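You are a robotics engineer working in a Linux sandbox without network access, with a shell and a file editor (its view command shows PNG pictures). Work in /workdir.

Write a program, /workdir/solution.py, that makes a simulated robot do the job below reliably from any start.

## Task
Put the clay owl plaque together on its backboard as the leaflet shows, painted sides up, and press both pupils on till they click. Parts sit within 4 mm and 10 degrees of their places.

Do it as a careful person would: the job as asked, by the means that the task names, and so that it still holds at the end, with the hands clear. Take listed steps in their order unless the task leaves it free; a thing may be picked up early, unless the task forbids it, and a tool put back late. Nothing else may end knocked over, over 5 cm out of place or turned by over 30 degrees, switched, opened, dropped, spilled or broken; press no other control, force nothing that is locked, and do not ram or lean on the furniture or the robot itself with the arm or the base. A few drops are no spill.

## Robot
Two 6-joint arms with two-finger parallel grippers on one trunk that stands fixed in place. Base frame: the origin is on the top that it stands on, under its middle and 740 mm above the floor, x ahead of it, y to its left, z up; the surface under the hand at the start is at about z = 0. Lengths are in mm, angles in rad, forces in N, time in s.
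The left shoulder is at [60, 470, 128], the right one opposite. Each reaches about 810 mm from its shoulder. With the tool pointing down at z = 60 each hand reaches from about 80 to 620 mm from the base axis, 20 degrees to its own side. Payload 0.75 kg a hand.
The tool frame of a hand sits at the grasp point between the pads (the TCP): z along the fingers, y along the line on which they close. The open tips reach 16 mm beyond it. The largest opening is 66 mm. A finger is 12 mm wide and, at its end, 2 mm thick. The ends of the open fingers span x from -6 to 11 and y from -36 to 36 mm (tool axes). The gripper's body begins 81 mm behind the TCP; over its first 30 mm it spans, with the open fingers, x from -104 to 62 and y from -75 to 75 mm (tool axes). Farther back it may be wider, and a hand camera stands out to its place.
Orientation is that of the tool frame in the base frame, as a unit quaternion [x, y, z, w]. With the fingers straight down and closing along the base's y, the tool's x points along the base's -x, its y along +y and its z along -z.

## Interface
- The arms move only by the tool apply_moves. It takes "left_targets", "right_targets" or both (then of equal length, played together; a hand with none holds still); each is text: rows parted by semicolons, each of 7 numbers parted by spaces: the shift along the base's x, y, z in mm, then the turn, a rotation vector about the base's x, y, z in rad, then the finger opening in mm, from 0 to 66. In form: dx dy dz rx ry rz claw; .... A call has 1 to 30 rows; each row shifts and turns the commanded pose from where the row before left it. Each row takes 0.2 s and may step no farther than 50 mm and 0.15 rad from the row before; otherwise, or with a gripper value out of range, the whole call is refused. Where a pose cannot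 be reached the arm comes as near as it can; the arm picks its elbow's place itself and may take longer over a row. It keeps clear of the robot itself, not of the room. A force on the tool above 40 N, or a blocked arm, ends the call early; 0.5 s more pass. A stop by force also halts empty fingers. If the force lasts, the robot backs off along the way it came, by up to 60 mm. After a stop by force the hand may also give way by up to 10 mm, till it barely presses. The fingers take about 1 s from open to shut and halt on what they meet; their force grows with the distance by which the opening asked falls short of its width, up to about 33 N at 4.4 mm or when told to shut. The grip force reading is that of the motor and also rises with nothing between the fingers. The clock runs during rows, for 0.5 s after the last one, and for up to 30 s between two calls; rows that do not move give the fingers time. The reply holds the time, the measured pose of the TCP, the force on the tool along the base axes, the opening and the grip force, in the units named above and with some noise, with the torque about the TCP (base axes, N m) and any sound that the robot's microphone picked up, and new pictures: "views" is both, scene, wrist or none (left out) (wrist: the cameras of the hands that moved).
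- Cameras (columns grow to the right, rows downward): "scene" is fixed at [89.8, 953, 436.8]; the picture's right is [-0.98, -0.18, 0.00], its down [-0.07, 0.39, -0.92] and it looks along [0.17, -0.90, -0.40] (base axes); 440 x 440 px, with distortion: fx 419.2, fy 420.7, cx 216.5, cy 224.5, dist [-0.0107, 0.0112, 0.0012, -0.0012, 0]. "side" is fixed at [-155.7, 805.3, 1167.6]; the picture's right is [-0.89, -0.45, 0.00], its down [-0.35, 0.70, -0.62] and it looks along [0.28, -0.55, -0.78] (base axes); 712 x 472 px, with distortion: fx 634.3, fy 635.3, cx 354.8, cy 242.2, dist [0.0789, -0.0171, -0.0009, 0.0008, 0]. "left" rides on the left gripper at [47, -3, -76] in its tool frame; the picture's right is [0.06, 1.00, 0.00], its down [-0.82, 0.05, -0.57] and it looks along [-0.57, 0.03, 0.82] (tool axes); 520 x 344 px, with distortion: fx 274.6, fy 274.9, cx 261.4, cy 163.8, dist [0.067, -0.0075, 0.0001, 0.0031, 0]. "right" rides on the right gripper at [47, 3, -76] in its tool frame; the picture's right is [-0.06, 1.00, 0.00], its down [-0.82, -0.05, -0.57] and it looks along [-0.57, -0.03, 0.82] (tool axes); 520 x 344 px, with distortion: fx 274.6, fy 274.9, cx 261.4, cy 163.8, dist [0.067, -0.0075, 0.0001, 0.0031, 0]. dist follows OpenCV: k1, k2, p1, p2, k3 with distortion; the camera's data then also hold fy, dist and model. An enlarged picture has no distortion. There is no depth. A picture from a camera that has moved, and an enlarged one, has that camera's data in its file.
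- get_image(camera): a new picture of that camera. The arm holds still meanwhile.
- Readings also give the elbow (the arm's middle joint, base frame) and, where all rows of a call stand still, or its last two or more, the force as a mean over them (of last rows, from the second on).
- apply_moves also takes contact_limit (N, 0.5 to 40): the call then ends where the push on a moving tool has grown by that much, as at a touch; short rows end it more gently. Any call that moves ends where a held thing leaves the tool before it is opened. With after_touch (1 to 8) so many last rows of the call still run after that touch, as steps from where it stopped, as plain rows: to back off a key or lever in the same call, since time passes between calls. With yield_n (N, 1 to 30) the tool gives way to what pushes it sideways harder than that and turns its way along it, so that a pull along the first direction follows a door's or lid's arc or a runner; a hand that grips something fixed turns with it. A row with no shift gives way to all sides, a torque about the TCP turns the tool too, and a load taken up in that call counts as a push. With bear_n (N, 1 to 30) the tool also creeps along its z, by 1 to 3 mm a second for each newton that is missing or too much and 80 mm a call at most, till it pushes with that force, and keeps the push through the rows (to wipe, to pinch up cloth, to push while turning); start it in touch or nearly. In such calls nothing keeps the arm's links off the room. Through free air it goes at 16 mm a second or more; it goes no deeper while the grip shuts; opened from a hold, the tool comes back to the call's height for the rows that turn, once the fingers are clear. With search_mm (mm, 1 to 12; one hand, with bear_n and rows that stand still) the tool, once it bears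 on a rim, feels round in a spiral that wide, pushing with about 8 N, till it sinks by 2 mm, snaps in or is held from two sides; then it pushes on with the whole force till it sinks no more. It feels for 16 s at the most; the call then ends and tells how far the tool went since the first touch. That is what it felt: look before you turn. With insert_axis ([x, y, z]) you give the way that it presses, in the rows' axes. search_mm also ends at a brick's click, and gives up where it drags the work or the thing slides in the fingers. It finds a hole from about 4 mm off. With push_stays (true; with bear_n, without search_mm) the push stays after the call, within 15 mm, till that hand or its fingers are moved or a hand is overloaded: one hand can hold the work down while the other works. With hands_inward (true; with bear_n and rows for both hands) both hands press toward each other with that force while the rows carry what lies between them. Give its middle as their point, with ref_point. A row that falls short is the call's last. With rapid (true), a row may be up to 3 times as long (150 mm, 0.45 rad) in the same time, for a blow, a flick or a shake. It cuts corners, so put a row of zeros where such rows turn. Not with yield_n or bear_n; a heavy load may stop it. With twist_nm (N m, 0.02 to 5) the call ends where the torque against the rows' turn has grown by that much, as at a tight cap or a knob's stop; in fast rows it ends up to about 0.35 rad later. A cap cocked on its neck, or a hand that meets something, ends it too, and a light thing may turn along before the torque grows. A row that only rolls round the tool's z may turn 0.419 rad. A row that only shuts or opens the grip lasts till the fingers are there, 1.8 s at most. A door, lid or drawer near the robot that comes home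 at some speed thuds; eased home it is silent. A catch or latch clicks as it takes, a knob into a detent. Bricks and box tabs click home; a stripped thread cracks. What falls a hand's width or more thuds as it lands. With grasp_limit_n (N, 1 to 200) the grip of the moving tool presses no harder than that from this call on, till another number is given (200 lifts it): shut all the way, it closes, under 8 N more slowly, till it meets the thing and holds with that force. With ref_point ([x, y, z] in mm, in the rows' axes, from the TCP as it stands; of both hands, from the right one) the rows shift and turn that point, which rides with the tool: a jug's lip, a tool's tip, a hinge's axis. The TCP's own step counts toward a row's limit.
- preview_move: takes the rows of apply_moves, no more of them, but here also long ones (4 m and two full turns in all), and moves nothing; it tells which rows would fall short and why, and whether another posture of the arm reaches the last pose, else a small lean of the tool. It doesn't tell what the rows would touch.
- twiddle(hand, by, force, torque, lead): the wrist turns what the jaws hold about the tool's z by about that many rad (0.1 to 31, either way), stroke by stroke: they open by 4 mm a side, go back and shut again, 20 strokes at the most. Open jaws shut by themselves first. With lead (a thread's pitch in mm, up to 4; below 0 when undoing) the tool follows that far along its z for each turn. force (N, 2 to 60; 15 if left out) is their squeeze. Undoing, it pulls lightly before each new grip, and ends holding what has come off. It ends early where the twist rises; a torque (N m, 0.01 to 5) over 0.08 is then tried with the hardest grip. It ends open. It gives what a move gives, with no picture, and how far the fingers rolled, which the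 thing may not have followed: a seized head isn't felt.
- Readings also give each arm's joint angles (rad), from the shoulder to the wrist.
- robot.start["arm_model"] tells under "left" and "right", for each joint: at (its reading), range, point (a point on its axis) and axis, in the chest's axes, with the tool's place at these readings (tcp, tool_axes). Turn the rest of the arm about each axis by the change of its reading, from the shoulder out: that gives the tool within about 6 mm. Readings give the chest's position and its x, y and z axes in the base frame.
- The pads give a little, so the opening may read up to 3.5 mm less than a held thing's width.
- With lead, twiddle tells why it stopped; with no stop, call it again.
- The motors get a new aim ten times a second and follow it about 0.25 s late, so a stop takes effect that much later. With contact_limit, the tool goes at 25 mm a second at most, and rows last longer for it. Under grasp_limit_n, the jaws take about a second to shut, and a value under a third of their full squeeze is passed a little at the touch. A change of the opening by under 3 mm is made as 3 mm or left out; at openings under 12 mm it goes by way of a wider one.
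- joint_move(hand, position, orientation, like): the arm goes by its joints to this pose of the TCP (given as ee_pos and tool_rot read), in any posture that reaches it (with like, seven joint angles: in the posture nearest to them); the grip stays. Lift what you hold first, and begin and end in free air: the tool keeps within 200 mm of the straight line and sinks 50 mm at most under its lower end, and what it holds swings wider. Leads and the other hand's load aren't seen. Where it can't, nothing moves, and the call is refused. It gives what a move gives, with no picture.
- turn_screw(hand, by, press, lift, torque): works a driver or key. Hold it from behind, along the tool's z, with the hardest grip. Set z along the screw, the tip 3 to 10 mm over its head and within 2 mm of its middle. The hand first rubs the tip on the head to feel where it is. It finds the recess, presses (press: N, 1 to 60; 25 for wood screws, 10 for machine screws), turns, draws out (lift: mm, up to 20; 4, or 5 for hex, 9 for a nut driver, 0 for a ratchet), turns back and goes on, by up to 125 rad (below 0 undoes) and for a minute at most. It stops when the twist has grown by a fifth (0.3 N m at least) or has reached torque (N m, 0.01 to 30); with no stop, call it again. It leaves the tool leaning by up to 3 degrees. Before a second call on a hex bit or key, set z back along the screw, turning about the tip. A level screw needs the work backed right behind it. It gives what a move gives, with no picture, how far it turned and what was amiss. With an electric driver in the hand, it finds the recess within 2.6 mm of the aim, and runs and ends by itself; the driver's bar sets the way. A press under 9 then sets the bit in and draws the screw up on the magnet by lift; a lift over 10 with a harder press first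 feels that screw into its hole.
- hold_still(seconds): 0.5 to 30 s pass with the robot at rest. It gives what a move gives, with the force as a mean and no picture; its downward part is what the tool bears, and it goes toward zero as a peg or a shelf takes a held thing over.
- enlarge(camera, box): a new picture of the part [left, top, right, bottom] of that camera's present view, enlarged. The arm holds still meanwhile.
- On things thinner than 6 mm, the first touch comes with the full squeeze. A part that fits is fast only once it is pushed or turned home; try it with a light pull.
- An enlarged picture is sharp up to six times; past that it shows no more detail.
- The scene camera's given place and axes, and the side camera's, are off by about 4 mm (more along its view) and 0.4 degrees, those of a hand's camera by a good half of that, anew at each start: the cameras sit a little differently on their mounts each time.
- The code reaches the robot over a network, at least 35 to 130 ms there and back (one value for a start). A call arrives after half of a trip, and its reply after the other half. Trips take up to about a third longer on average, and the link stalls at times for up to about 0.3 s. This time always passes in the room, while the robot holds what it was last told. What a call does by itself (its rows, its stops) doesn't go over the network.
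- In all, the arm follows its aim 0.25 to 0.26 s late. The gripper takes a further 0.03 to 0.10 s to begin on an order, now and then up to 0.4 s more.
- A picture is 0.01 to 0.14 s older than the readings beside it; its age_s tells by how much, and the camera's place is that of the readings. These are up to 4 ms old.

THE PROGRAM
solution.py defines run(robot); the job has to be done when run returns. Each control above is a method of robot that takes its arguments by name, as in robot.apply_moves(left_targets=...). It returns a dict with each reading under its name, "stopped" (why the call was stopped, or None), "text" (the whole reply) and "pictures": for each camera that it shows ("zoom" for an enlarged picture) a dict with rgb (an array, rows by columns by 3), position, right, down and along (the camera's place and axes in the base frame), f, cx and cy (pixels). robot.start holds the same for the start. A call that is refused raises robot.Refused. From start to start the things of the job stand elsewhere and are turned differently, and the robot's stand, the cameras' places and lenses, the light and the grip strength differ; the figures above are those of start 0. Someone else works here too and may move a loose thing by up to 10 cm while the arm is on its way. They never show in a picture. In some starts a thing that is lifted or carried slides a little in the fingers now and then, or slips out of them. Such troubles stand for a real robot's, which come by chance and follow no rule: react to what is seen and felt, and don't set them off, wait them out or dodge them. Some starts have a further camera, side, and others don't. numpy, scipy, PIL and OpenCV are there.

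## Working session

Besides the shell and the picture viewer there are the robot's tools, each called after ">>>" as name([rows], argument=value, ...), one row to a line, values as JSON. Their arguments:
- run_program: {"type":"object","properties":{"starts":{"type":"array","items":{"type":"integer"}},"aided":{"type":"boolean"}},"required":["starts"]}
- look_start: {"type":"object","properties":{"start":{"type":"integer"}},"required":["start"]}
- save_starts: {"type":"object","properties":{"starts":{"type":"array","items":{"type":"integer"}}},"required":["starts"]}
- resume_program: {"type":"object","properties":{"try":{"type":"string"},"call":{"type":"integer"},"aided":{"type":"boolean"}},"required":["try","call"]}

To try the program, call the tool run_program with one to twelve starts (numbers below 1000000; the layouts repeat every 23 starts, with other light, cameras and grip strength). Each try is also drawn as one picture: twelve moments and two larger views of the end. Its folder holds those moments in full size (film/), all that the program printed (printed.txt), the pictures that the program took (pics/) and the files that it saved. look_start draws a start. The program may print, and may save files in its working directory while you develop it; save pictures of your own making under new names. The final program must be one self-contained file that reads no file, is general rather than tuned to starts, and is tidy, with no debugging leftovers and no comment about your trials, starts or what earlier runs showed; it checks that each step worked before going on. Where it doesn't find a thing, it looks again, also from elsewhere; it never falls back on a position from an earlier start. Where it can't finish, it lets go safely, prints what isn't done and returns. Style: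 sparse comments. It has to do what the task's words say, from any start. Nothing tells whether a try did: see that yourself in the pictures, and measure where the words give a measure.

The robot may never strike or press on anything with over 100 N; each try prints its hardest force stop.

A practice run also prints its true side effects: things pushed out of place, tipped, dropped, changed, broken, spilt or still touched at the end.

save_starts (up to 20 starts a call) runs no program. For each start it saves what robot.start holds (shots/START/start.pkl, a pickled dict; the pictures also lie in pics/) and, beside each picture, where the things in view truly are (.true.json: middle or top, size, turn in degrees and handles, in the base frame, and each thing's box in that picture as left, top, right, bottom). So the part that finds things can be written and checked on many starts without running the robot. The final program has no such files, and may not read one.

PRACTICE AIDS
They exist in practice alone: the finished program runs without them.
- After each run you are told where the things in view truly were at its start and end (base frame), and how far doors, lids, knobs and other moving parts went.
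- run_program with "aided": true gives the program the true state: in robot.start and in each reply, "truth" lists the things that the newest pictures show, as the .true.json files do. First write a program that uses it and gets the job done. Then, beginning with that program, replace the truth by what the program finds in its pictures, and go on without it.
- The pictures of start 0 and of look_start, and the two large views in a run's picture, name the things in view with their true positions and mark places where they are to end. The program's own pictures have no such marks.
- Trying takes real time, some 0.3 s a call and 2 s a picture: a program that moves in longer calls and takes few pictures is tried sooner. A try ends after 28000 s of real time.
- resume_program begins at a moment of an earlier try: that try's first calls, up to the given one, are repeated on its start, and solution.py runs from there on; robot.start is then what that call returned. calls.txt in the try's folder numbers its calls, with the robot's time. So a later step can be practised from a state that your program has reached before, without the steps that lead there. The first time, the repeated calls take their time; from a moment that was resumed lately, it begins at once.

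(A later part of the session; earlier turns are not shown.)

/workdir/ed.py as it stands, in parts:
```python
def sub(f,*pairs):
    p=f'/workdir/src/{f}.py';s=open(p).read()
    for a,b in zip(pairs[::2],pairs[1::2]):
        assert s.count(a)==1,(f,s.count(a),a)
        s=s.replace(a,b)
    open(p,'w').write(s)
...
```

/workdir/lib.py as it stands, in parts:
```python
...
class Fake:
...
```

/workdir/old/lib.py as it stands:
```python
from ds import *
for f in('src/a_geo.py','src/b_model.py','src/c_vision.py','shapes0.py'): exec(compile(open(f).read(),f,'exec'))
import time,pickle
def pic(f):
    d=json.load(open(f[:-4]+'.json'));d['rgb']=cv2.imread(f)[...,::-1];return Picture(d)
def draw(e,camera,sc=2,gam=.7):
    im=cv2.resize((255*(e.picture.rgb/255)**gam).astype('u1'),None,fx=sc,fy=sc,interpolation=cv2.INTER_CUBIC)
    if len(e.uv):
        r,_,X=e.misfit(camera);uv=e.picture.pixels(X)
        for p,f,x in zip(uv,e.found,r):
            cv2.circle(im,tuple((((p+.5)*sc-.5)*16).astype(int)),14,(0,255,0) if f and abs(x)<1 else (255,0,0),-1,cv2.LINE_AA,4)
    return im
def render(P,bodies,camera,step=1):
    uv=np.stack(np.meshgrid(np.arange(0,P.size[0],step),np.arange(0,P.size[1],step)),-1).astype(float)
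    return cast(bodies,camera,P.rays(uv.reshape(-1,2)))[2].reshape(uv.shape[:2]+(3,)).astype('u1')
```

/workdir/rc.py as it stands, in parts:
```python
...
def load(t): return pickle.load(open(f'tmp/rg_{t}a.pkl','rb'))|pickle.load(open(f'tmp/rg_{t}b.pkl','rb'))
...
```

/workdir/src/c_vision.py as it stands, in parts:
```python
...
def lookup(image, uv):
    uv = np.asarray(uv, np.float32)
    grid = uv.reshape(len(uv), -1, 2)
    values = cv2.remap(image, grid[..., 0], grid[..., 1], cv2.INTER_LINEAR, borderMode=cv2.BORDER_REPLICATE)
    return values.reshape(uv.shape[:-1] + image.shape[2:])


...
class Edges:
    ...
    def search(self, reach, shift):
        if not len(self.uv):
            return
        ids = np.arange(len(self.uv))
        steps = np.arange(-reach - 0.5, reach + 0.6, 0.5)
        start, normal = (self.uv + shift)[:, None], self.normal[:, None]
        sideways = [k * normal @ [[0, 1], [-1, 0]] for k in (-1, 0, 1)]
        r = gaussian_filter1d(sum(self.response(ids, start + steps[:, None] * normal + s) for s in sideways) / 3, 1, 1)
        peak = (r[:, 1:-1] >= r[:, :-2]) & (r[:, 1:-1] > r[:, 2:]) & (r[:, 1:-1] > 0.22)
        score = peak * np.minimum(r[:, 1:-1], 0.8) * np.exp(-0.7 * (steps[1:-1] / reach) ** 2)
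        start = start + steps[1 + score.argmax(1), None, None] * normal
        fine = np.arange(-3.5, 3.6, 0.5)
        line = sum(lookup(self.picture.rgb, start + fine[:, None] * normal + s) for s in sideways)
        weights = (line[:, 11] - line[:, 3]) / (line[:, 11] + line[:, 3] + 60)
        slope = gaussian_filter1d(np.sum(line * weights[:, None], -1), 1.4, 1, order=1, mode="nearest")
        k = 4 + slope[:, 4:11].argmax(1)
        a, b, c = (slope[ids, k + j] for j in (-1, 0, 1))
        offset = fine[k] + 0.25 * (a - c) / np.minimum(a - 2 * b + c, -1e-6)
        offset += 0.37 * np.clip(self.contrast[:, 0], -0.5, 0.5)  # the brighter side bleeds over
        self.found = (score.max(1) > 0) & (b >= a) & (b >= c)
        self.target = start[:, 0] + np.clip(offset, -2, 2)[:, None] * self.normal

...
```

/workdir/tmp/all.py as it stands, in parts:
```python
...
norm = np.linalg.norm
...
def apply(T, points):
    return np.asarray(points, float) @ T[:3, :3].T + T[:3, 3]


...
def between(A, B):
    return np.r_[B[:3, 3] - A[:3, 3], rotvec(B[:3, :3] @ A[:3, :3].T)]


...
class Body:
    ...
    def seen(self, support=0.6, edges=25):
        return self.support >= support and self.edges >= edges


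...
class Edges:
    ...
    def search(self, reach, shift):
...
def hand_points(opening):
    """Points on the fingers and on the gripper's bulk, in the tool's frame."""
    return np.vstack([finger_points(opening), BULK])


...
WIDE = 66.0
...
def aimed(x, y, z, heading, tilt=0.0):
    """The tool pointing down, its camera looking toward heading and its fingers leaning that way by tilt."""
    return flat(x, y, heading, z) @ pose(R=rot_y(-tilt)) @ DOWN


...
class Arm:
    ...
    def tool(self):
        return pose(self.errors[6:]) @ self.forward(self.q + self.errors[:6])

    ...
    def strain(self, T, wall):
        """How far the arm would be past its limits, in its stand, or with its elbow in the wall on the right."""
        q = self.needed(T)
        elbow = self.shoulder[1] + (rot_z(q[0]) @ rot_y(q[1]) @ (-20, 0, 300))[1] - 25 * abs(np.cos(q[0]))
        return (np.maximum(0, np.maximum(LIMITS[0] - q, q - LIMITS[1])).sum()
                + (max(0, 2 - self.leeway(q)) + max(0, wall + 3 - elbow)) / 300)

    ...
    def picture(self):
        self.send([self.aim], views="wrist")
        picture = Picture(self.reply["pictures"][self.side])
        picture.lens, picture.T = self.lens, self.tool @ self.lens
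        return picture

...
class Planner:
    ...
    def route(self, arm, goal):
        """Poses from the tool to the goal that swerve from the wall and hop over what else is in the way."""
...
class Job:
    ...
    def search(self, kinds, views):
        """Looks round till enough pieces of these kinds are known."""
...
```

View /workdir/tmp/a.png

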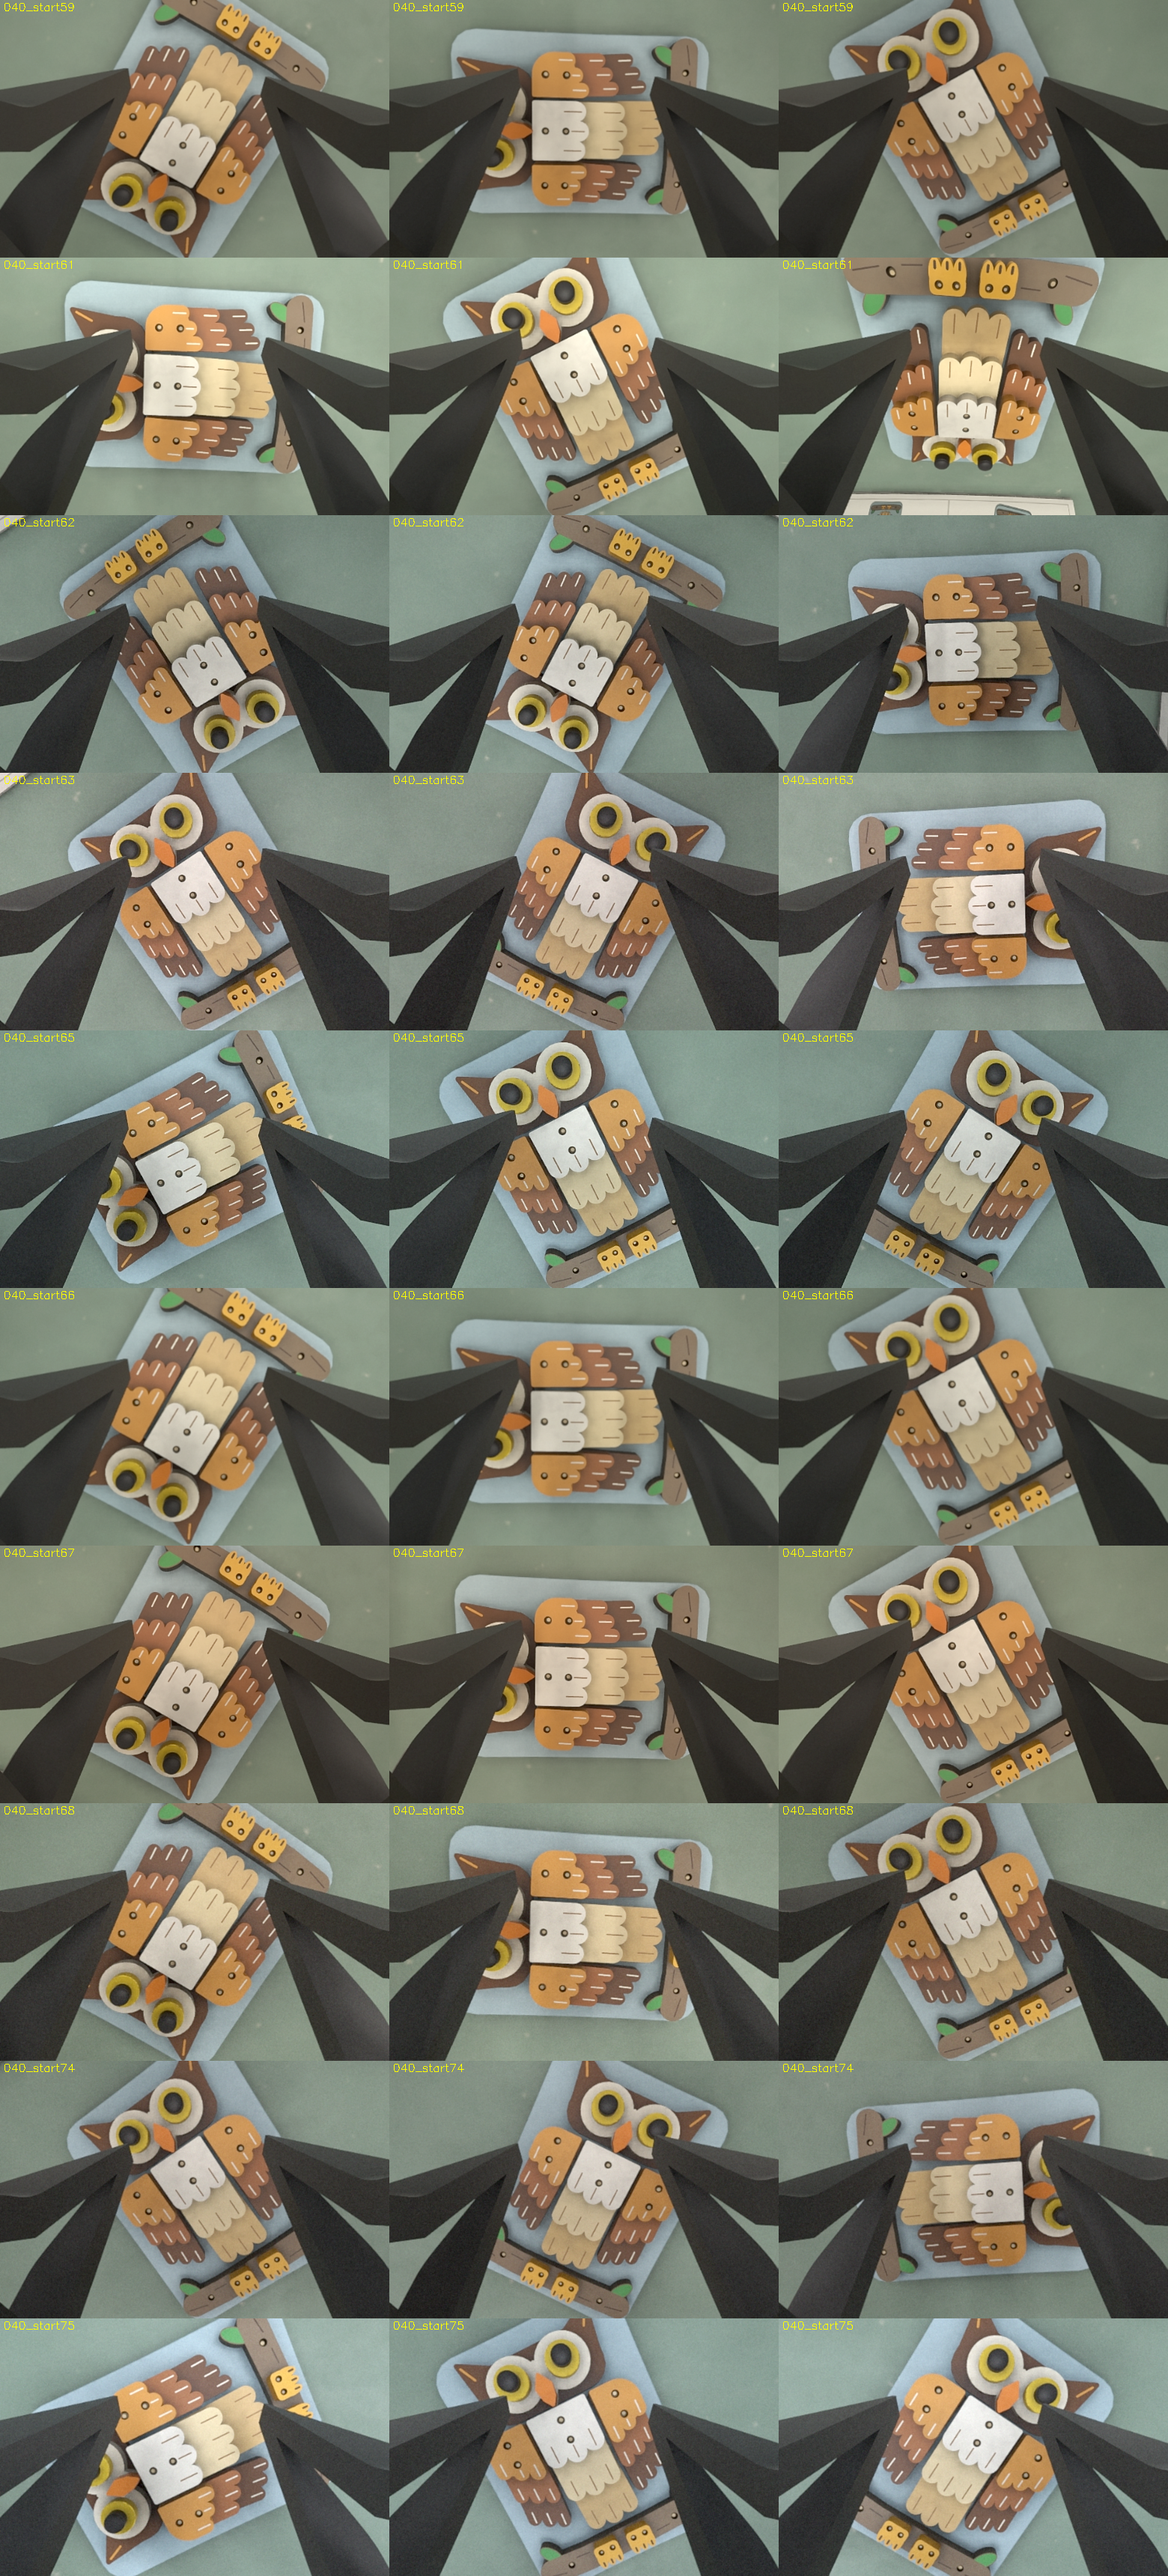

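```bash
cd /workdir && PYTHONPATH=. python3 - <<'E'
from ed import sub
sub('src/c_vision.py','''        start = start + steps[1 + score.argmax(1), None, None] * normal
''','''        start = start + steps[1 + score.argmax(1), None, None] * normal
        # In tones, a blurred edge seems to lie on its dark side.
        rise = lookup(self.picture.tones, start + 2 * normal) - lookup(self.picture.tones, start - 2 * normal)
        start = start + 2 * rise[..., :1] * normal
''')
E
cat ed.py; grep -n "rise" src/c_vision.py; (time (python3 rg.py 4a runs/040_start67 runs/037_start18 & python3 rg.py 4b runs/040_start61 runs/040_start59; wait)) 2>&1 | tail -5; python3 rc.py 3 4
```

```text
def sub(f,*pairs):
    p=f'/workdir/src/{f}.py';s=open(p).read()
    for a,b in zip(pairs[::2],pairs[1::2]):
        assert s.count(a)==1,(f,s.count(a),a)
        s=s.replace(a,b)
    open(p,'w').write(s)
def cut(f,a,b,new):
    p=f'/workdir/src/{f}.py';s=open(p).read();assert s.count(a)==1,(f,s.count(a),a);i=s.index(a);j=s.index(b,i+1) if b else len(s)
    open(p,'w').write(s[:i]+new+s[j:])

real	4m58.497s
user	9m47.598s
sys	0m2.462s
('backboard', 'board') 35 min 0.87>0.87 p5 0.89>0.89 med 0.98>0.98  dv med 0.00 p95 0.00
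('beak', 'held') 18 min 0.38>0.38 p5 0.72>0.72 med 0.97>0.97  dv med 0.00 p95 0.00
('beak', 'loose') 8 min 0.58>0.58 p5 0.65>0.65 med 0.98>0.98  dv med 0.00 p95 0.00
('beak', 'mounted') 80 min 0.43>0.43 p5 0.55>0.55 med 0.82>0.82  dv med 0.00 p95 0.00
('branch', 'held') 16 min 0.89>0.89 p5 0.90>0.90 med 0.93>0.93  dv med 0.00 p95 0.00
('branch', 'loose') 4 min 0.84>0.84 p5 0.85>0.85 med 0.86>0.86  dv med 0.00 p95 0.00
('branch', 'mounted') 18 min 0.53>0.53 p5 0.58>0.58 med 0.67>0.67  dv med 0.00 p95 0.00
('breast piece', 'held') 50 min 0.92>0.92 p5 0.95>0.95 med 0.99>0.99  dv med 0.00 p95 0.00
('breast piece', 'loose') 13 min 0.97>0.97 p5 0.98>0.98 med 1.00>1.00  dv med 0.00 p95 0.00
('breast piece', 'mounted') 118 min 0.41>0.41 p5 0.71>0.71 med 0.96>0.96  dv med 0.00 p95 0.00
('eye ring', 'held') 32 min 0.84>0.84 p5 0.85>0.85 med 0.97>0.97  dv med 0.00 p95 0.00
('eye ring', 'loose') 12 min 0.81>0.81 p5 0.87>0.87 med 1.00>1.00  dv med 0.00 p95 0.00
('eye ring', 'mounted') 91 min 0.58>0.58 p5 0.62>0.62 med 0.87>0.87  dv med 0.00 p95 0.00
('face', 'held') 16 min 0.97>0.97 p5 0.97>0.97 med 0.99>0.99  dv med 0.00 p95 0.00
('face', 'loose') 4 min 0.90>0.90 p5 0.91>0.91 med 0.96>0.96  dv med 0.00 p95 0.00
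('face', 'mounted') 69 min 0.81>0.81 p5 0.87>0.87 med 0.99>0.99  dv med 0.00 p95 0.00
('foot', 'held') 34 min 0.91>0.91 p5 0.94>0.94 med 0.98>0.98  dv med 0.00 p95 0.00
('foot', 'loose') 8 min 0.74>0.74 p5 0.76>0.76 med 0.83>0.83  dv med 0.00 p95 0.00
('foot', 'mounted') 8 min 0.42>0.42 p5 0.45>0.45 med 0.74>0.74  dv med 0.00 p95 0.00
('head', 'held') 18 min 0.91>0.91 p5 0.92>0.92 med 0.98>0.98  dv med 0.00 p95 0.00
('head', 'loose') 6 min 0.92>0.92 p5 0.92>0.92 med 0.97>0.97  dv med 0.00 p95 0.00
('head', 'mounted') 47 min 0.47>0.47 p5 0.58>0.58 med 0.90>0.90  dv med 0.00 p95 0.00
('pupil', 'held') 66 min 0.24>0.24 p5 0.67>0.67 med 0.94>0.94  dv med 0.00 p95 0.00
('pupil', 'loose') 20 min 0.88>0.88 p5 0.94>0.94 med 1.00>1.00  dv med 0.00 p95 0.00
('pupil', 'mounted') 18 min 0.83>0.83 p5 0.88>0.88 med 0.99>0.99  dv med 0.00 p95 0.00
('wing', 'held') 96 min 0.91>0.91 p5 0.94>0.94 med 0.99>0.99  dv med 0.00 p95 0.00
('wing', 'loose') 31 min 0.00>0.00 p5 0.80>0.80 med 0.96>0.96  dv med 0.00 p95 0.00
('wing', 'mounted') 116 min 0.54>0.54 p5 0.59>0.59 med 0.90>0.90  dv med 0.00 p95 0.00
A 177 125 2 [('67', 230, 'beak', [322.0, -113.0], 1.0, 1.23), ('61', 39, 'beak', [274.0, -357.0], 0.98, 1.26)]
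B 177 125 2 [('67', 230, 'beak', [322.0, -113.0], 1.0, 1.23), ('61', 39, 'beak', [274.0, -357.0], 0.98, 1.26)]Traceback (most recent call last):
  File "<stdin>", line 2, in <module>
  File "/workdir/ed.py", line 2, in sub
    p=f'/workdir/src/{f}.py';s=open(p).read()
                               ~~~~^^^
FileNotFoundError: [Errno 2] No such file or directory: '/workdir/src/src/c_vision.py.py'
```

```bash
cd /workdir && PYTHONPATH=. python3 - <<'E' && 
from ed import sub
sub('c_vision','''        start = start + steps[1 + score.argmax(1), None, None] * normal
''','''        start = start + steps[1 + score.argmax(1), None, None] * normal
        # In tones, a blurred edge seems to lie on its dark side.
        rise = lookup(self.picture.tones, start + 2 * normal) - lookup(self.picture.tones, start - 2 * normal)
        start = start + 2 * rise[..., :1] * normal
''')
E
grep -n "rise" src/c_vision.py && (time (python3 rg.py 4a runs/040_start67 runs/037_start18 & python3 rg.py 4b runs/040_start61 runs/040_start59; wait)) 2>&1 | tail -5; python3 rc.py 3 4
```

```text
197:        rise = lookup(self.picture.tones, start + 2 * normal) - lookup(self.picture.tones, start - 2 * normal)
198:        start = start + 2 * rise[..., :1] * normal

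real	5m6.654s
user	10m0.670s
sys	0m2.860s
('backboard', 'board') 35 min 0.87>0.87 p5 0.89>0.89 med 0.98>0.98  dv med 0.00 p95 0.01
('beak', 'held') 18 min 0.38>0.38 p5 0.72>0.72 med 0.97>0.97  dv med 0.01 p95 0.04
('beak', 'loose') 8 min 0.58>0.59 p5 0.65>0.66 med 0.98>0.98  dv med 0.01 p95 0.02
('beak', 'mounted') 80 min 0.43>0.47 p5 0.55>0.59 med 0.82>0.83  dv med 0.01 p95 0.02
('branch', 'held') 16 min 0.89>0.90 p5 0.90>0.90 med 0.93>0.93  dv med 0.01 p95 0.06
('branch', 'loose') 4 min 0.84>0.84 p5 0.85>0.85 med 0.86>0.86  dv med 0.00 p95 0.01
('branch', 'mounted') 18 min 0.53>0.54 p5 0.58>0.59 med 0.67>0.67  dv med 0.01 p95 0.03
('breast piece', 'held') 50 min 0.92>0.92 p5 0.95>0.96 med 0.99>0.99  dv med 0.00 p95 0.01
('breast piece', 'loose') 13 min 0.97>0.95 p5 0.98>0.96 med 1.00>1.00  dv med 0.00 p95 0.01
('breast piece', 'mounted') 118 min 0.41>0.41 p5 0.71>0.76 med 0.96>0.96  dv med 0.00 p95 0.02
('eye ring', 'held') 32 min 0.84>0.79 p5 0.85>0.89 med 0.97>0.97  dv med 0.02 p95 0.10
('eye ring', 'loose') 12 min 0.81>0.82 p5 0.87>0.88 med 1.00>1.00  dv med 0.01 p95 0.03
('eye ring', 'mounted') 91 min 0.58>0.59 p5 0.62>0.64 med 0.87>0.87  dv med 0.01 p95 0.03
('face', 'held') 16 min 0.97>0.96 p5 0.97>0.97 med 0.99>0.98  dv med 0.01 p95 0.01
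('face', 'loose') 4 min 0.90>0.91 p5 0.91>0.92 med 0.96>0.96  dv med 0.00 p95 0.01
('face', 'mounted') 69 min 0.81>0.80 p5 0.87>0.87 med 0.99>0.98  dv med 0.00 p95 0.01
('foot', 'held') 34 min 0.91>0.91 p5 0.94>0.95 med 0.98>0.98  dv med 0.01 p95 0.02
('foot', 'loose') 8 min 0.74>0.81 p5 0.76>0.82 med 0.83>0.88  dv med 0.01 p95 0.04
('foot', 'mounted') 8 min 0.42>0.45 p5 0.45>0.48 med 0.74>0.75  dv med 0.01 p95 0.01
('head', 'held') 18 min 0.91>0.91 p5 0.92>0.92 med 0.98>0.98  dv med 0.00 p95 0.02
('head', 'loose') 6 min 0.92>0.92 p5 0.92>0.92 med 0.97>0.97  dv med 0.00 p95 0.01
('head', 'mounted') 47 min 0.47>0.47 p5 0.58>0.58 med 0.90>0.91  dv med 0.01 p95 0.04
('pupil', 'held') 66 min 0.24>0.33 p5 0.67>0.83 med 0.94>1.00  dv med 0.02 p95 0.22
('pupil', 'loose') 20 min 0.88>0.98 p5 0.94>1.00 med 1.00>1.00  dv med 0.01 p95 0.06
('pupil', 'mounted') 18 min 0.83>0.89 p5 0.88>0.89 med 0.99>1.00  dv med 0.01 p95 0.05
('wing', 'held') 96 min 0.91>0.91 p5 0.94>0.94 med 0.99>0.99  dv med 0.00 p95 0.01
('wing', 'loose') 31 min 0.00>0.00 p5 0.80>0.80 med 0.96>0.97  dv med 0.00 p95 0.01
('wing', 'mounted') 116 min 0.54>0.54 p5 0.59>0.59 med 0.90>0.91  dv med 0.01 p95 0.02
('59', 610, 'medium breast piece', 'mounted', 56, 0.43, 0.12, 0.0)
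A 177 125 2 [('67', 230, 'beak', [322.0, -113.0], 1.0, 1.23), ('61', 39, 'beak', [274.0, -357.0], 0.98, 1.26)]
B 176 124 2 [('67', 230, 'beak', [322.0, -113.0], 1.0, 1.23), ('61', 39, 'beak', [274.0, -357.0], 0.98, 1.27)]
```

```bash
cd /workdir && cat runs/03[2-7]*/say.txt runs/040*/say.txt 2>/dev/null | grep "last look" | python3 -c "
import sys,re,collections,numpy as np
D=collections.defaultdict(list)
for l in sys.stdin:
    m=re.search(r'last look (.*) \[(.*)\]',l)
    v=[float(x) for x in m[2].split()]
    D[m[1]].append(max(v) if v else 1)
for k,v in D.items(): print(k,len(v),np.round(sorted(v)[:5],2))
"; cat t20.py; python3 t20.py 040_start59:610
```

```text
long left wing 22 [0.76 0.89 0.92 0.94 0.94]
long right wing 22 [0.73 0.8  0.91 0.92 0.95]
long breast piece 22 [0.82 0.94 0.95 0.96 0.98]
branch 22 [0.81 0.86 0.87 0.87 0.87]
head 22 [0.95 0.96 0.96 0.97 0.97]
medium left wing 22 [0.72 0.77 0.78 0.79 0.83]
medium right wing 22 [0.84 0.92 0.94 0.96 0.98]
medium breast piece 22 [0.97 0.98 0.99 0.99 1.  ]
foot 44 [0.74 0.74 0.75 0.75 0.76]
face 22 [0.9  0.93 0.93 0.94 0.94]
short left wing 22 [0.89 0.92 0.93 0.93 0.94]
short right wing 22 [0.96 0.98 0.98 0.98 0.99]
short breast piece 22 [0.99 1.   1.   1.   1.  ]
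beak 22 [0.88 0.88 0.94 0.97 0.97]
eye ring 44 [0.95 0.96 0.96 0.97 0.97]
pupil 44 [0.61 0.63 0.71 0.73 0.81]
from lk import *
ims=[]
for a in sys.argv[1:]:
    d,n=a.split(':');d='runs/'+d;K=looks(d);L=replay(d);p,bs,f=scene(L,K[int(n)],True);ims+=[draw(p,bs+f,1.5)]
mont(ims,'tmp/a.png',2)
```

```bash
cd /workdir && cat src/e_arm.py src/f_room.py
```

```text
# ---------------------------------------------------------------- the arms

UPPER, BEND, FORE, WRIST = 305.9, 0.1974, 300.0, 199.7
LIMITS = np.array([[-2.9, -1.7, 0.62, -2.9, 0.3, -2.9], [2.9, 1.12, 3.0, 2.9, 2.1, 2.9]])
DOWN = pose(R=np.diag([-1.0, 1, -1]))
WIDE = 66.0
STIFFNESS = 118e3  # of a joint, N mm / rad

# The robot keeps these balls (x, y, z, radius) round its hands off these posts (x, y, radius, height) of its stand.
BALLS = np.array([(-77, 0, -107, 46), (24, 0, -86, 46)]
                 + [ball for s in (1, -1) for ball in ((-2, 57 * s, -90, 42), (1, 37 * s, -34, 42))])
POSTS = np.array([(0, 0, 31, 65), (-13, 0, 0, 400)]
                 + [(60, y, *size) for y in (470, -470) for size in ((97, 73), (9, 220))])


def aimed(x, y, z, heading, tilt=0.0):
    """The tool pointing down, its camera looking toward heading and its fingers leaning that way by tilt."""
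    return flat(x, y, heading, z) @ pose(R=rot_y(-tilt)) @ DOWN


def heading_of(T):
    return np.arctan2(-T[0, 1], T[1, 1])


def blend(A, B, t, turn=0.0):
    """The pose at the share t of the way from A to B, turning about the vertical by turn."""
    rest = rotvec(rot_z(-turn) @ B[:3, :3] @ A[:3, :3].T)
    return pose(A[:3, 3] + t * (B[:3, 3] - A[:3, 3]), rot_z(t * turn) @ rot(t * rest) @ A[:3, :3])


class Halted(Exception):
    """A move was cut short."""


class Arm:
    """One arm. It learns how far its readings are off (errors) and how far its joints trail their aim (lag)."""

    def __init__(self, robot, side):
        self.robot, self.side = robot, side
        self.sign = 1 if side == "left" else -1
        self.shoulder = np.array([60, 470 * self.sign, 128.0])
        self.errors, self.lag = np.zeros(9), np.zeros(6)
        self.play = np.array([-0.025, 0.0])  # the shoulder's lag as it lifts and as it lowers
        self.slack = 0.0  # where the first joint's aim stands within its play
        self.claw, self.held, self.free_push, self.clicks, self.parked = WIDE, None, 5.0, 0, False
        self.note(robot.start)
        self.aim, self.synced = self.reading, False
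        self.lens = inv(self.reading) @ Picture(robot.start["pictures"][side]).T
        self.table_tone, self.last_look, self.calibrated = None, self.q, False

    def forward(self, q):
        base = rot_z(q[0])
        fore = base @ rot_y(q[1] + q[2])
        R = fore @ rot_z(q[3]) @ rot_y(q[4]) @ rot_z(q[5])
        return pose(self.shoulder + UPPER * (base @ rot_y(q[1] + BEND))[:, 2] + FORE * fore[:, 2] + WRIST * R[:, 2], R)

    def joints(self, T):
        w = T[:3, 3] - WRIST * T[:3, 2] - self.shoulder
        d, base, lean = norm(w), np.arctan2(w[1], w[0]), np.arctan2(np.hypot(w[0], w[1]), w[2])
        upper = lean - np.arccos(min(1, (UPPER ** 2 + d * d - FORE ** 2) / (2 * UPPER * d)))
        fore = lean + np.arccos(np.clip((FORE ** 2 + d * d - UPPER ** 2) / (2 * FORE * d), -1, 1))
        M = (rot_z(base) @ rot_y(fore)).T @ T[:3, :3]
        return np.array([base, upper - BEND, fore - upper + BEND, np.arctan2(M[1, 2], M[0, 2]),
                         np.arccos(np.clip(M[2, 2], -1, 1)), np.arctan2(M[2, 1], -M[2, 0])])

    def jacobian(self):
        T = self.forward(self.q)
        return np.array([between(T, self.forward(self.q + step)) for step in np.eye(6) * 1e-5]).T * 1e5

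    @property
    def tool(self):
        return pose(self.errors[6:]) @ self.forward(self.q + self.errors[:6])

    def needed(self, T):
        """The joint readings at which the tool is truly at T."""
        return self.joints(pose(-self.errors[6:]) @ T) - self.errors[:6]

    def leeway(self, q):
        """How far the hand is from the robot's own stand."""
        middles = apply(self.forward(q), BALLS[:, :3])[:, None]
        beside, above = norm(middles[..., :2] - POSTS[:, :2], axis=2) - POSTS[:, 2], middles[..., 2] - POSTS[:, 3]
        return (np.hypot(np.maximum(beside, 0), np.maximum(above, 0)) - BALLS[:, 3:]).min()

    def strain(self, T, wall):
        """How far the arm would be past its limits, in its stand, or with its elbow in the wall on the right."""
        q = self.needed(T)
        elbow = self.shoulder[1] + (rot_z(q[0]) @ rot_y(q[1]) @ (-20, 0, 300))[1] - 25 * abs(np.cos(q[0]))
        return (np.maximum(0, np.maximum(LIMITS[0] - q, q - LIMITS[1])).sum()
                + (max(0, 2 - self.leeway(q)) + max(0, wall + 3 - elbow)) / 300)

    def note(self, reply):
        turn = Rotation.from_quat(reply[self.side + "_tool_rot"]).as_matrix()
        self.reading = pose(reply[self.side + "_ee_pos"], turn)
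        self.q, self.opening = self.joints(self.reading), reply[self.side + "_grip_width"]
        self.push = reply.get(self.side + "_mean force", reply[self.side + "_contact_force"])[2]
        self.clicks += any(sound in str(reply.get("heard")) for sound in ("snap", "click"))
        self.reply = reply

    def picture(self):
        self.send([self.aim], views="wrist")
        picture = Picture(self.reply["pictures"][self.side])
        picture.lens, picture.T = self.lens, self.tool @ self.lens
        return picture

    def send(self, aims, **options):
        rows = []
        for aim in aims:
            step = between(self.aim, aim)
            n = int(max(norm(step[:3]) / 48, norm(step[3:]) / 0.148)) + 1
            rows += [" ".join(f"{v:.6f}" for v in (*step / n, self.claw))] * n
            self.aim = aim
        for i in range(0, len(rows), 30):
            reply = self.robot.apply_moves(**{self.side + "_targets": ";".join(rows[i:i + 30])}, **options)
            self.note(reply)
            if reply["stopped"] or "out of reach" in reply["text"]:
                self.aim, self.synced = self.reading, False
                raise Halted(reply["stopped"] or "out of reach")

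    def sync(self):
        """Sets the aim to a known pose; only in free air."""
        if not self.synced:
            aim = self.forward(self.q + self.lag + np.eye(6)[1] * self.play.mean())
            try:
                self.note(self.robot.joint_move(hand=self.side, position=aim[:3, 3].tolist(),
                                                orientation=Rotation.from_matrix(aim[:3, :3]).as_quat().tolist()))
                self.aim, self.synced = aim, True
            except self.robot.Refused:
                pass

    def grip(self, opening):
        self.claw = float(np.clip(opening, 0, WIDE))
        self.send([self.aim] * 2)

    def leg(self, A, B, pace=32.0):
        """Poses from A to B, one a row, turning the way that the last joint can."""
        change = self.needed(B) - self.needed(A)
        turn = change[0] - change[5] + wrap(heading_of(B) - heading_of(A) - change[0] + change[5])
        lean = norm(rotvec(rot_z(-turn) @ B[:3, :3] @ A[:3, :3].T))
        n = int(max(norm(B[:3, 3] - A[:3, 3]) / pace, np.hypot(turn, lean) / 0.125)) + 3
        speeds = np.minimum(np.minimum(np.arange(1, n + 1), np.arange(n, 0, -1)), 3)
        return [blend(A, B, t, turn) for t in np.cumsum(speeds) / speeds.sum()]

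    def follow(self, start, poses, lead):
        """Aims the joints by lead ahead of the poses, the shoulder across its play wherever it turns back."""
        angle, aims, run, before, twist = start[1], [], 0.0, self.q[0], self.joints(self.aim)[0]
        for T in poses:
            goal = self.needed(T)
            change = goal[1] - angle
            if abs(change) > 0.003:
                lead[1] = max(lead[1], self.play[1]) if change > 0 else min(lead[1], self.play[0])
                angle, run = goal[1], change + run * (change * run > 0)
            aims.append(self.forward(goal + lead))
        self.send(aims + aims[-1:] * 2)
        self.slack = np.clip(self.slack + self.joints(self.aim)[0] - twist - self.q[0] + before, -0.002, 0.002)
        return run

    def learn(self, run, sunk):
        lag = self.joints(self.aim) - self.q
        if sunk > 4:
            self.free_push = self.push
        if abs(run) > 0.008:
            self.play[int(run > 0)] += 0.6 * np.clip(lag[1] - self.play[int(run > 0)], -0.02, 0.02)
            self.play[int(run < 0)] = self.play[int(run > 0)] - np.sign(run) * max(np.diff(self.play)[0], 0.015)
        self.lag += 0.25 * (np.clip(lag, -0.03, 0.03) - self.lag) * (1, 0, 1, 1, 1, 1)

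    def glide(self, poses):
        lead = self.lag + np.eye(6)[1] * np.clip(self.joints(self.aim)[1] - self.q[1], *self.play)
        self.learn(self.follow(self.q, poses, lead), poses[-min(4, len(poses))][2, 3] - poses[-1][2, 3])

    def nudge(self, step):
        """Moves the aim by as much as moves the tool by this step."""
        n, start = int(norm(step[:3]) / 6) + 1, self.tool
        poses = [nudged(start, step * (i + 1) / n) for i in range(n)]
        lead, swing = self.joints(self.aim) - self.q, self.needed(poses[-1])[0] - self.q[0]
        lead[0] += 0.002 * np.sign(swing) * (abs(swing) > 0.0008) - self.slack
        self.follow(self.q, poses, lead)

    def bear(self, force):
        """Sets the aim deeper such that the soft joints push straight down by this much more."""
        self.send([self.forward(self.joints(self.aim) - force * self.jacobian()[2] / STIFFNESS)] * 3)

    def wipe(self, way, force):
        """Bears on what is under the fingertips and takes them along a way."""
        n = int(norm(way) / 5) + 1
        self.send([self.aim] * 8 + [pose(way * (i + 1) / n) @ self.aim for i in range(n)], bear_n=force)
        self.aim, self.synced = self.reading, False

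    def steer(self, target):
        """One correcting move in free air; what is within the joints' scatter is left."""
        miss, angle, height = between(self.tool, target), self.q[1], self.tool[2, 3]
        self.nudge(miss - np.clip(miss, -spread(0.1, 0.1, 0.25, 0.1), spread(0.1, 0.1, 0.25, 0.1)))
        self.learn(self.q[1] - angle, height - self.tool[2, 3])


# ---------------------------------------------------------------- what stands where

CELL = 1.5
GRID = np.stack(np.meshgrid(np.arange(0, 800, CELL), np.arange(-700, 620, CELL), indexing="ij"), -1)
ARM_DOUBT = np.r_[np.array([0.7, 0.7, 0.7, 3, 3, 3]) * DEG, 3, 3, 3]
ON_TABLE, ON_PEGS = spread(8, 0.1, 0.1, 6), spread(0.4, 0.03, 0.05, 1)
NEAR_SEAT, FREE = spread(1.5, 3, 3, 3), spread(4, 4, 6, 6)
FINGERS = finger_models()


class Piece(Body):
    def __init__(self, kind, T, own=ON_TABLE):
        super().__init__(kind.model, T, own)
        self.kind, self.merit, self.tries = kind, 0.0, 0

    @property
    def place(self):
        return apply(self.T, (*self.kind.centre, 5))[:2]


class Bench:
    """The arms' errors and the places of the board and the pieces, all refined by every picture."""

    def __init__(self, robot):
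        self.arms = [Arm(robot, "left"), Arm(robot, "right")]
        self.doubt = np.diag(np.r_[ARM_DOUBT, ARM_DOUBT, 1, 1, 1] ** 2)
        self.board, self.loose, self.mounted = None, [], []

    @property
    def plaque(self):
        return [self.board] + self.mounted if self.board else []

    def hand(self, arm):
        half = (arm.opening + 1.5 * bool(arm.held)) / 2
        fingers = [Body(model, pose((0, side * half, 0)), carried=True, measured=False)
                   for model, side in zip(FINGERS, (1, -1))]
        return fingers + ([arm.held] if arm.held else [])

    def calibrate(self, arm, picture):
        """Finds how the camera truly sits over the open fingers."""
        tips = Body(fingertips(arm.opening), np.eye(4), spread(3, 3, 0.3, 0.3), carried=True)
        fit(picture, Body(None, arm.tool), [tips], np.eye(1), (8, 4, 2.5, 2), 16)
        if tips.seen(0.75):
            arm.lens = picture.lens = inv(tips.T) @ arm.lens
            arm.calibrated = True
        picture.T = arm.tool @ arm.lens

    def loosen_board(self, shift, degrees):
        self.doubt[18:, 18:] += np.diag([shift, shift, degrees * DEG]) ** 2

    def eye(self, arm):
        basis, first = np.zeros((6, 21)), 9 * self.arms.index(arm)
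        basis[:, first:first + 9] = np.c_[arm.jacobian(), np.eye(6, 3)]
        return Body(None, arm.tool, basis=basis)

    def with_board(self, point):
        return np.c_[np.zeros((6, 18)), np.eye(6, 2), np.r_[np.cross(UP, point - self.board.T[:3, 3]), UP]]

    def blur(self, arm, picture):
        """By how many pixels the board's expected place in a picture is in doubt."""
        eye, point = self.eye(arm), picture.T[:3, 3] + picture.T[:3, 2] * picture.T[2, 3] / -picture.T[2, 2]
        moves = eye.basis[:3] + np.cross(eye.basis[3:].T, point - eye.T[:3, 3]).T - self.with_board(point)[:3]
        return np.sqrt(np.trace(moves @ self.doubt @ moves.T)) * picture.f[0] / norm(point - picture.T[:3, 3])

    def trial(self, arm, picture, bodies, slack=0.0):
        """Fits copies of the bodies, searching slack pixels farther than the doubt calls for."""
        copies = [copy.copy(b) for b in bodies]
        for body, original in zip(copies, bodies):
            if original in self.plaque:
                body.basis = self.with_board(body.T[:3, 3])
        picture.T = arm.tool @ arm.lens
        sweep = 2 * round(min(1.3 * self.blur(arm, picture) + slack / 2 + 2, 22))
        reaches = [r for r in (14, 8) if r < sweep / 2] + [5, 3, 2.5]
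        step, doubt = fit(picture, self.eye(arm), copies, self.doubt, reaches, sweep)
        return dict(zip(bodies, copies)), step, doubt

    def accept(self, arm, picture, fitted, step, doubt):
        self.doubt = doubt
        for i, each in enumerate(self.arms):
            each.errors = each.errors + step[9 * i:9 * i + 9]
        picture.T = arm.tool @ arm.lens
        for body, result in fitted.items():
            body.edges, body.support = result.edges, result.support
            if result.seen(0.5, 15) or body is self.board:
                body.T = result.T
            elif result.basis is not None:
                body.T = nudged(body.T, result.basis @ step)

    def drift(self, arm):
        """The errors change a little with the posture."""
        share = 0.012 + 0.06 * min(1, norm((arm.q - arm.last_look)[:5]))
        i = np.arange(9) + 9 * self.arms.index(arm)
        self.doubt[i, i] += (share * np.r_[np.array([1, 1, 1, 2, 2, 2]) * DEG, 12, 12, 12]) ** 2
        arm.last_look = arm.q

    def update(self, arm, picture, slack=0.0):
        """Refines everything from a picture; returns the things that it fails to show where they should be."""
        bodies, missing, supports = self.plaque + self.loose + self.hand(arm), [], {}
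        for _ in range(2):
            fitted, step, doubt = self.trial(arm, picture, bodies, slack)
            absent = [b for b in bodies if fitted[b].edges >= 25 and fitted[b].support < 0.4]
            absent = [b for b in bodies if b in absent or b in self.mounted and self.board in absent]
            if not absent:
                break
            missing += absent
            supports.update({b: min(fitted[b].support, 0.4) for b in absent})
            bodies = [b for b in bodies if b not in absent]
        self.accept(arm, picture, fitted, step, doubt)
        for body in missing:
            body.support = supports[body]
        return missing
```

View /workdir/tmp/a.png

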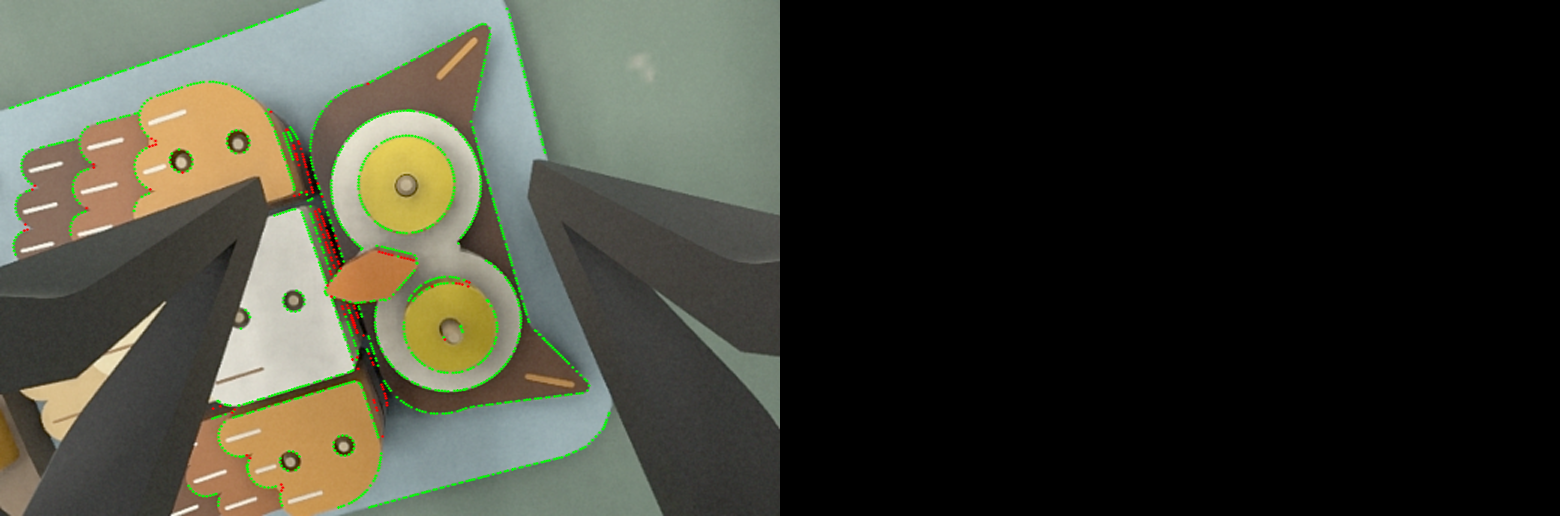

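```bash
cd /workdir && PYTHONPATH=. python3 - <<'E' && 
from ed import sub
sub('i_job','''            if best.seen(max(0.75, piece.support + 0.15), 12):
''','''            if best.seen(max(0.75, piece.support + 0.15 + 0.25 * norm(between(piece.T, best.T)[3:])), 12):
''')
E
python3 - <<'E'
import pickle
A=pickle.load(open('/workdir/tmp/rg_3a.pkl','rb'))|pickle.load(open('/workdir/tmp/rg_3b.pkl','rb'));B=pickle.load(open('/workdir/tmp/rg_4a.pkl','rb'))|pickle.load(open('/workdir/tmp/rg_4b.pkl','rb'))
for k in A:
    for a,b in zip(A[k][0],B[k][0]):
        if a[1]=='held' and min(a[4],b[4])<0.82: print(k,a[0],a[3],round(a[4],2),'->',b[3],round(b[4],2))
E
cat > t24.py <<'E'
# first routes from saved start poses
from lib import *
for s in sorted(glob.glob('shots/*/start.pkl'),key=lambda s:int(s.split('/')[1])):
    st=pickle.load(open(s,'rb'));J=Job(Fake(st));out=[]
    for arm in J.arms:
        for goal in (aimed(290, 430 * arm.sign, 210, 0, -0.35),aimed(260,20*arm.sign,205,0,-0.35)):
            P=J.planner.route(arm,goal);pts=hand_points(WIDE)[::3]
            out.append('n%d st%.2f z%.0f y%.0f'%(len(P),max(arm.strain(T,J.room.wall) for T in P),max(T[2,3] for T in P),min(apply(T,pts)[:,1].min() for T in P)))
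    print(s.split('/')[1],J.arms[0].tool[:3,3].round(),J.arms[1].tool[:3,3].round(),' | '.join(out))
print(J.room.wall)
E
python3 t24.py
```

```text
('runs/040_start67', 623) pupil 35 0.77 -> 36 1.0
('runs/040_start67', 657) pupil 35 0.71 -> 35 1.0
('runs/040_start67', 691) pupil 38 0.66 -> 39 0.87
('runs/040_start67', 695) pupil 29 0.24 -> 29 0.33
('runs/040_start67', 697) pupil 35 0.74 -> 35 0.89
('runs/040_start67', 699) pupil 37 0.73 -> 37 0.97
('runs/040_start67', 749) pupil 30 0.67 -> 30 0.9
('runs/037_start18', 628) pupil 39 0.69 -> 40 1.0
('runs/037_start18', 649) pupil 35 0.46 -> 36 0.42
('runs/037_start18', 753) pupil 39 0.69 -> 39 0.72
('runs/040_start61', 556) beak 58 0.79 -> 60 0.82
('runs/040_start61', 616) eye ring 73 0.88 -> 73 0.79
('runs/040_start59', 510) beak 78 0.38 -> 78 0.38
('runs/040_start59', 547) beak 51 0.78 -> 51 0.78
('runs/040_start59', 652) pupil 39 0.79 -> 38 0.82
('runs/040_start59', 687) pupil 31 0.81 -> 31 1.0
0 [341.  97. 212.] [ 382. -172.  213.] n13 st0.00 z212 y30 | n6 st0.00 z211 y-55 | n11 st0.00 z213 y-505 | n9 st0.00 z212 y-239
1 [342.  94. 213.] [ 307. -178.  292.] n13 st0.00 z212 y28 | n6 st0.00 z212 y-55 | n11 st0.00 z289 y-505 | n8 st0.00 z287 y-244
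2 [350.  54. 212.] [ 310. -171.  250.] n14 st0.00 z212 y-12 | n6 st0.00 z211 y-55 | n11 st0.00 z249 y-505 | n8 st0.00 z248 y-237
3 [332. 125. 245.] [ 305. -181.  246.] n12 st0.00 z244 y59 | n7 st0.00 z242 y-55 | n10 st0.00 z245 y-505 | n8 st0.00 z244 y-246
4 [335. 114. 214.] [273. -99. 264.] n12 st0.00 z214 y49 | n6 st0.00 z213 y-55 | n13 st0.00 z262 y-505 | n6 st0.00 z259 y-167
5 [290.  11. 211.] [ 365. -299.  241.] n16 st0.00 z211 y-56 | n5 st0.00 z211 y-64 | n7 st0.00 z239 y-505 | n12 st0.00 z240 y-364
6 [351.  45. 212.] [ 294. -199.  270.] n15 st0.00 z212 y-22 | n5 st0.00 z211 y-55 | n10 st0.00 z268 y-505 | n9 st0.00 z267 y-264
7 [290.  11. 211.] [ 295. -365.  305.] n16 st0.00 z211 y-55 | n5 st0.00 z211 y-64 | n6 st0.01 z297 y-505 | n18 st0.01 z300 y-436
8 [290.  12. 212.] [ 305. -287.  316.] n16 st0.00 z212 y-54 | n5 st0.00 z211 y-63 | n8 st0.00 z310 y-505 | n12 st0.00 z312 y-352
9 [331. 126. 213.] [ 317. -160.  214.] n12 st0.00 z213 y60 | n6 st0.00 z212 y-55 | n11 st0.00 z214 y-505 | n7 st0.00 z213 y-226
10 [345.  79. 212.] [ 291. -204.  296.] n14 st0.00 z212 y12 | n6 st0.00 z212 y-55 | n10 st0.00 z292 y-505 | n9 st0.00 z292 y-270
11 [290. -11. 211.] [ 307. -284.  266.] n16 st0.09 z211 y-77 | n19 st0.11 z211 y-78 | n14 st0.00 z262 y-505 | n11 st0.00 z264 y-349
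1000 [290.  13. 211.] [ 362. -452.  291.] n16 st0.00 z211 y-54 | n5 st0.00 z211 y-63 | n6 st0.00 z285 y-524 | n17 st0.00 z289 y-516
1001 [290.  -2. 212.] [ 364. -436.  266.] n16 st0.00 z211 y-68 | n18 st0.00 z211 y-67 | n5 st0.00 z260 y-511 | n16 st0.00 z265 y-501
1002 [350.  53. 211.] [ 332. -255.  214.] n14 st0.00 z211 y-12 | n6 st0.00 z211 y-55 | n8 st0.00 z214 y-505 | n10 st0.00 z214 y-319
1003 [290.  11. 232.] [ 405. -434.  239.] n16 st0.00 z232 y-56 | n18 st0.00 z231 y-56 | n6 st0.00 z237 y-508 | n16 st0.00 z238 y-499
1004 [348.  66. 233.] [ 349. -230.  245.] n14 st0.00 z232 y0 | n6 st0.00 z231 y-55 | n9 st0.00 z244 y-505 | n10 st0.00 z244 y-296
1005 [353.  26. 212.] [ 381. -344.  274.] n15 st0.10 z212 y-40 | n18 st0.11 z212 y-55 | n7 st0.00 z269 y-505 | n14 st0.00 z272 y-410
1006 [290.  10. 212.] [ 369. -331.  282.] n16 st0.00 z212 y-57 | n5 st0.00 z211 y-66 | n7 st0.00 z277 y-505 | n13 st0.00 z280 y-397
1007 [345.  82. 212.] [ 350. -229.  251.] n14 st0.00 z212 y15 | n6 st0.00 z211 y-55 | n9 st0.00 z249 y-505 | n10 st0.00 z249 y-295
1008 [339. 101. 212.] [ 351. -227.  214.] n13 st0.00 z212 y35 | n6 st0.00 z211 y-55 | n9 st0.00 z214 y-505 | n10 st0.00 z213 y-293
1009 [341.  96. 212.] [ 325. -140.  213.] n13 st0.00 z212 y30 | n6 st0.00 z211 y-55 | n12 st0.00 z213 y-505 | n7 st0.00 z213 y-206
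1010 [316. 163. 260.] [ 381. -173.  213.] n11 st0.00 z258 y96 | n8 st0.00 z257 y-55 | n11 st0.00 z213 y-505 | n9 st0.00 z213 y-240
1011 [347.  73. 212.] [ 296. -195.  280.] n14 st0.00 z212 y6 | n6 st0.00 z211 y-55 | n10 st0.00 z277 y-505 | n9 st0.00 z276 y-261
1012 [340. 101. 212.] [ 331. -127.  234.] n13 st0.00 z212 y34 | n6 st0.00 z212 y-55 | n12 st0.00 z233 y-505 | n7 st0.00 z232 y-194
1013 [352.  42. 212.] [ 325. -263.  273.] n15 st0.00 z212 y-25 | n5 st0.01 z211 y-55 | n8 st0.00 z269 y-505 | n11 st0.00 z270 y-329
1014 [349.  61. 212.] [ 292. -201.  292.] n14 st0.00 z212 y-5 | n6 st0.00 z211 y-55 | n10 st0.00 z289 y-505 | n9 st0.00 z288 y-267
1015 [347.  74. 213.] [ 317. -160.  214.] n14 st0.00 z213 y8 | n6 st0.00 z212 y-55 | n11 st0.00 z214 y-505 | n7 st0.00 z213 y-225
1016 [379. 177. 214.] [ 325. -141.  214.] n11 st0.00 z214 y111 | n9 st0.00 z214 y-55 | n12 st0.00 z214 y-505 | n7 st0.00 z213 y-207
1017 [352.  45. 211.] [ 399. -267.  213.] n15 st0.00 z211 y-22 | n5 st0.00 z210 y-55 | n9 st0.00 z213 y-505 | n11 st0.00 z213 y-332
1018 [341.  97. 259.] [ 303. -183.  243.] n13 st0.00 z257 y31 | n6 st0.00 z254 y-55 | n10 st0.00 z241 y-505 | n8 st0.00 z241 y-248
1019 [396. 470. 205.] [ 309. -283.  344.] n6 st0.00 z210 y355 | n17 st0.00 z205 y-55 | n9 st0.00 z337 y-505 | n12 st0.00 z339 y-349
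-533.0
```

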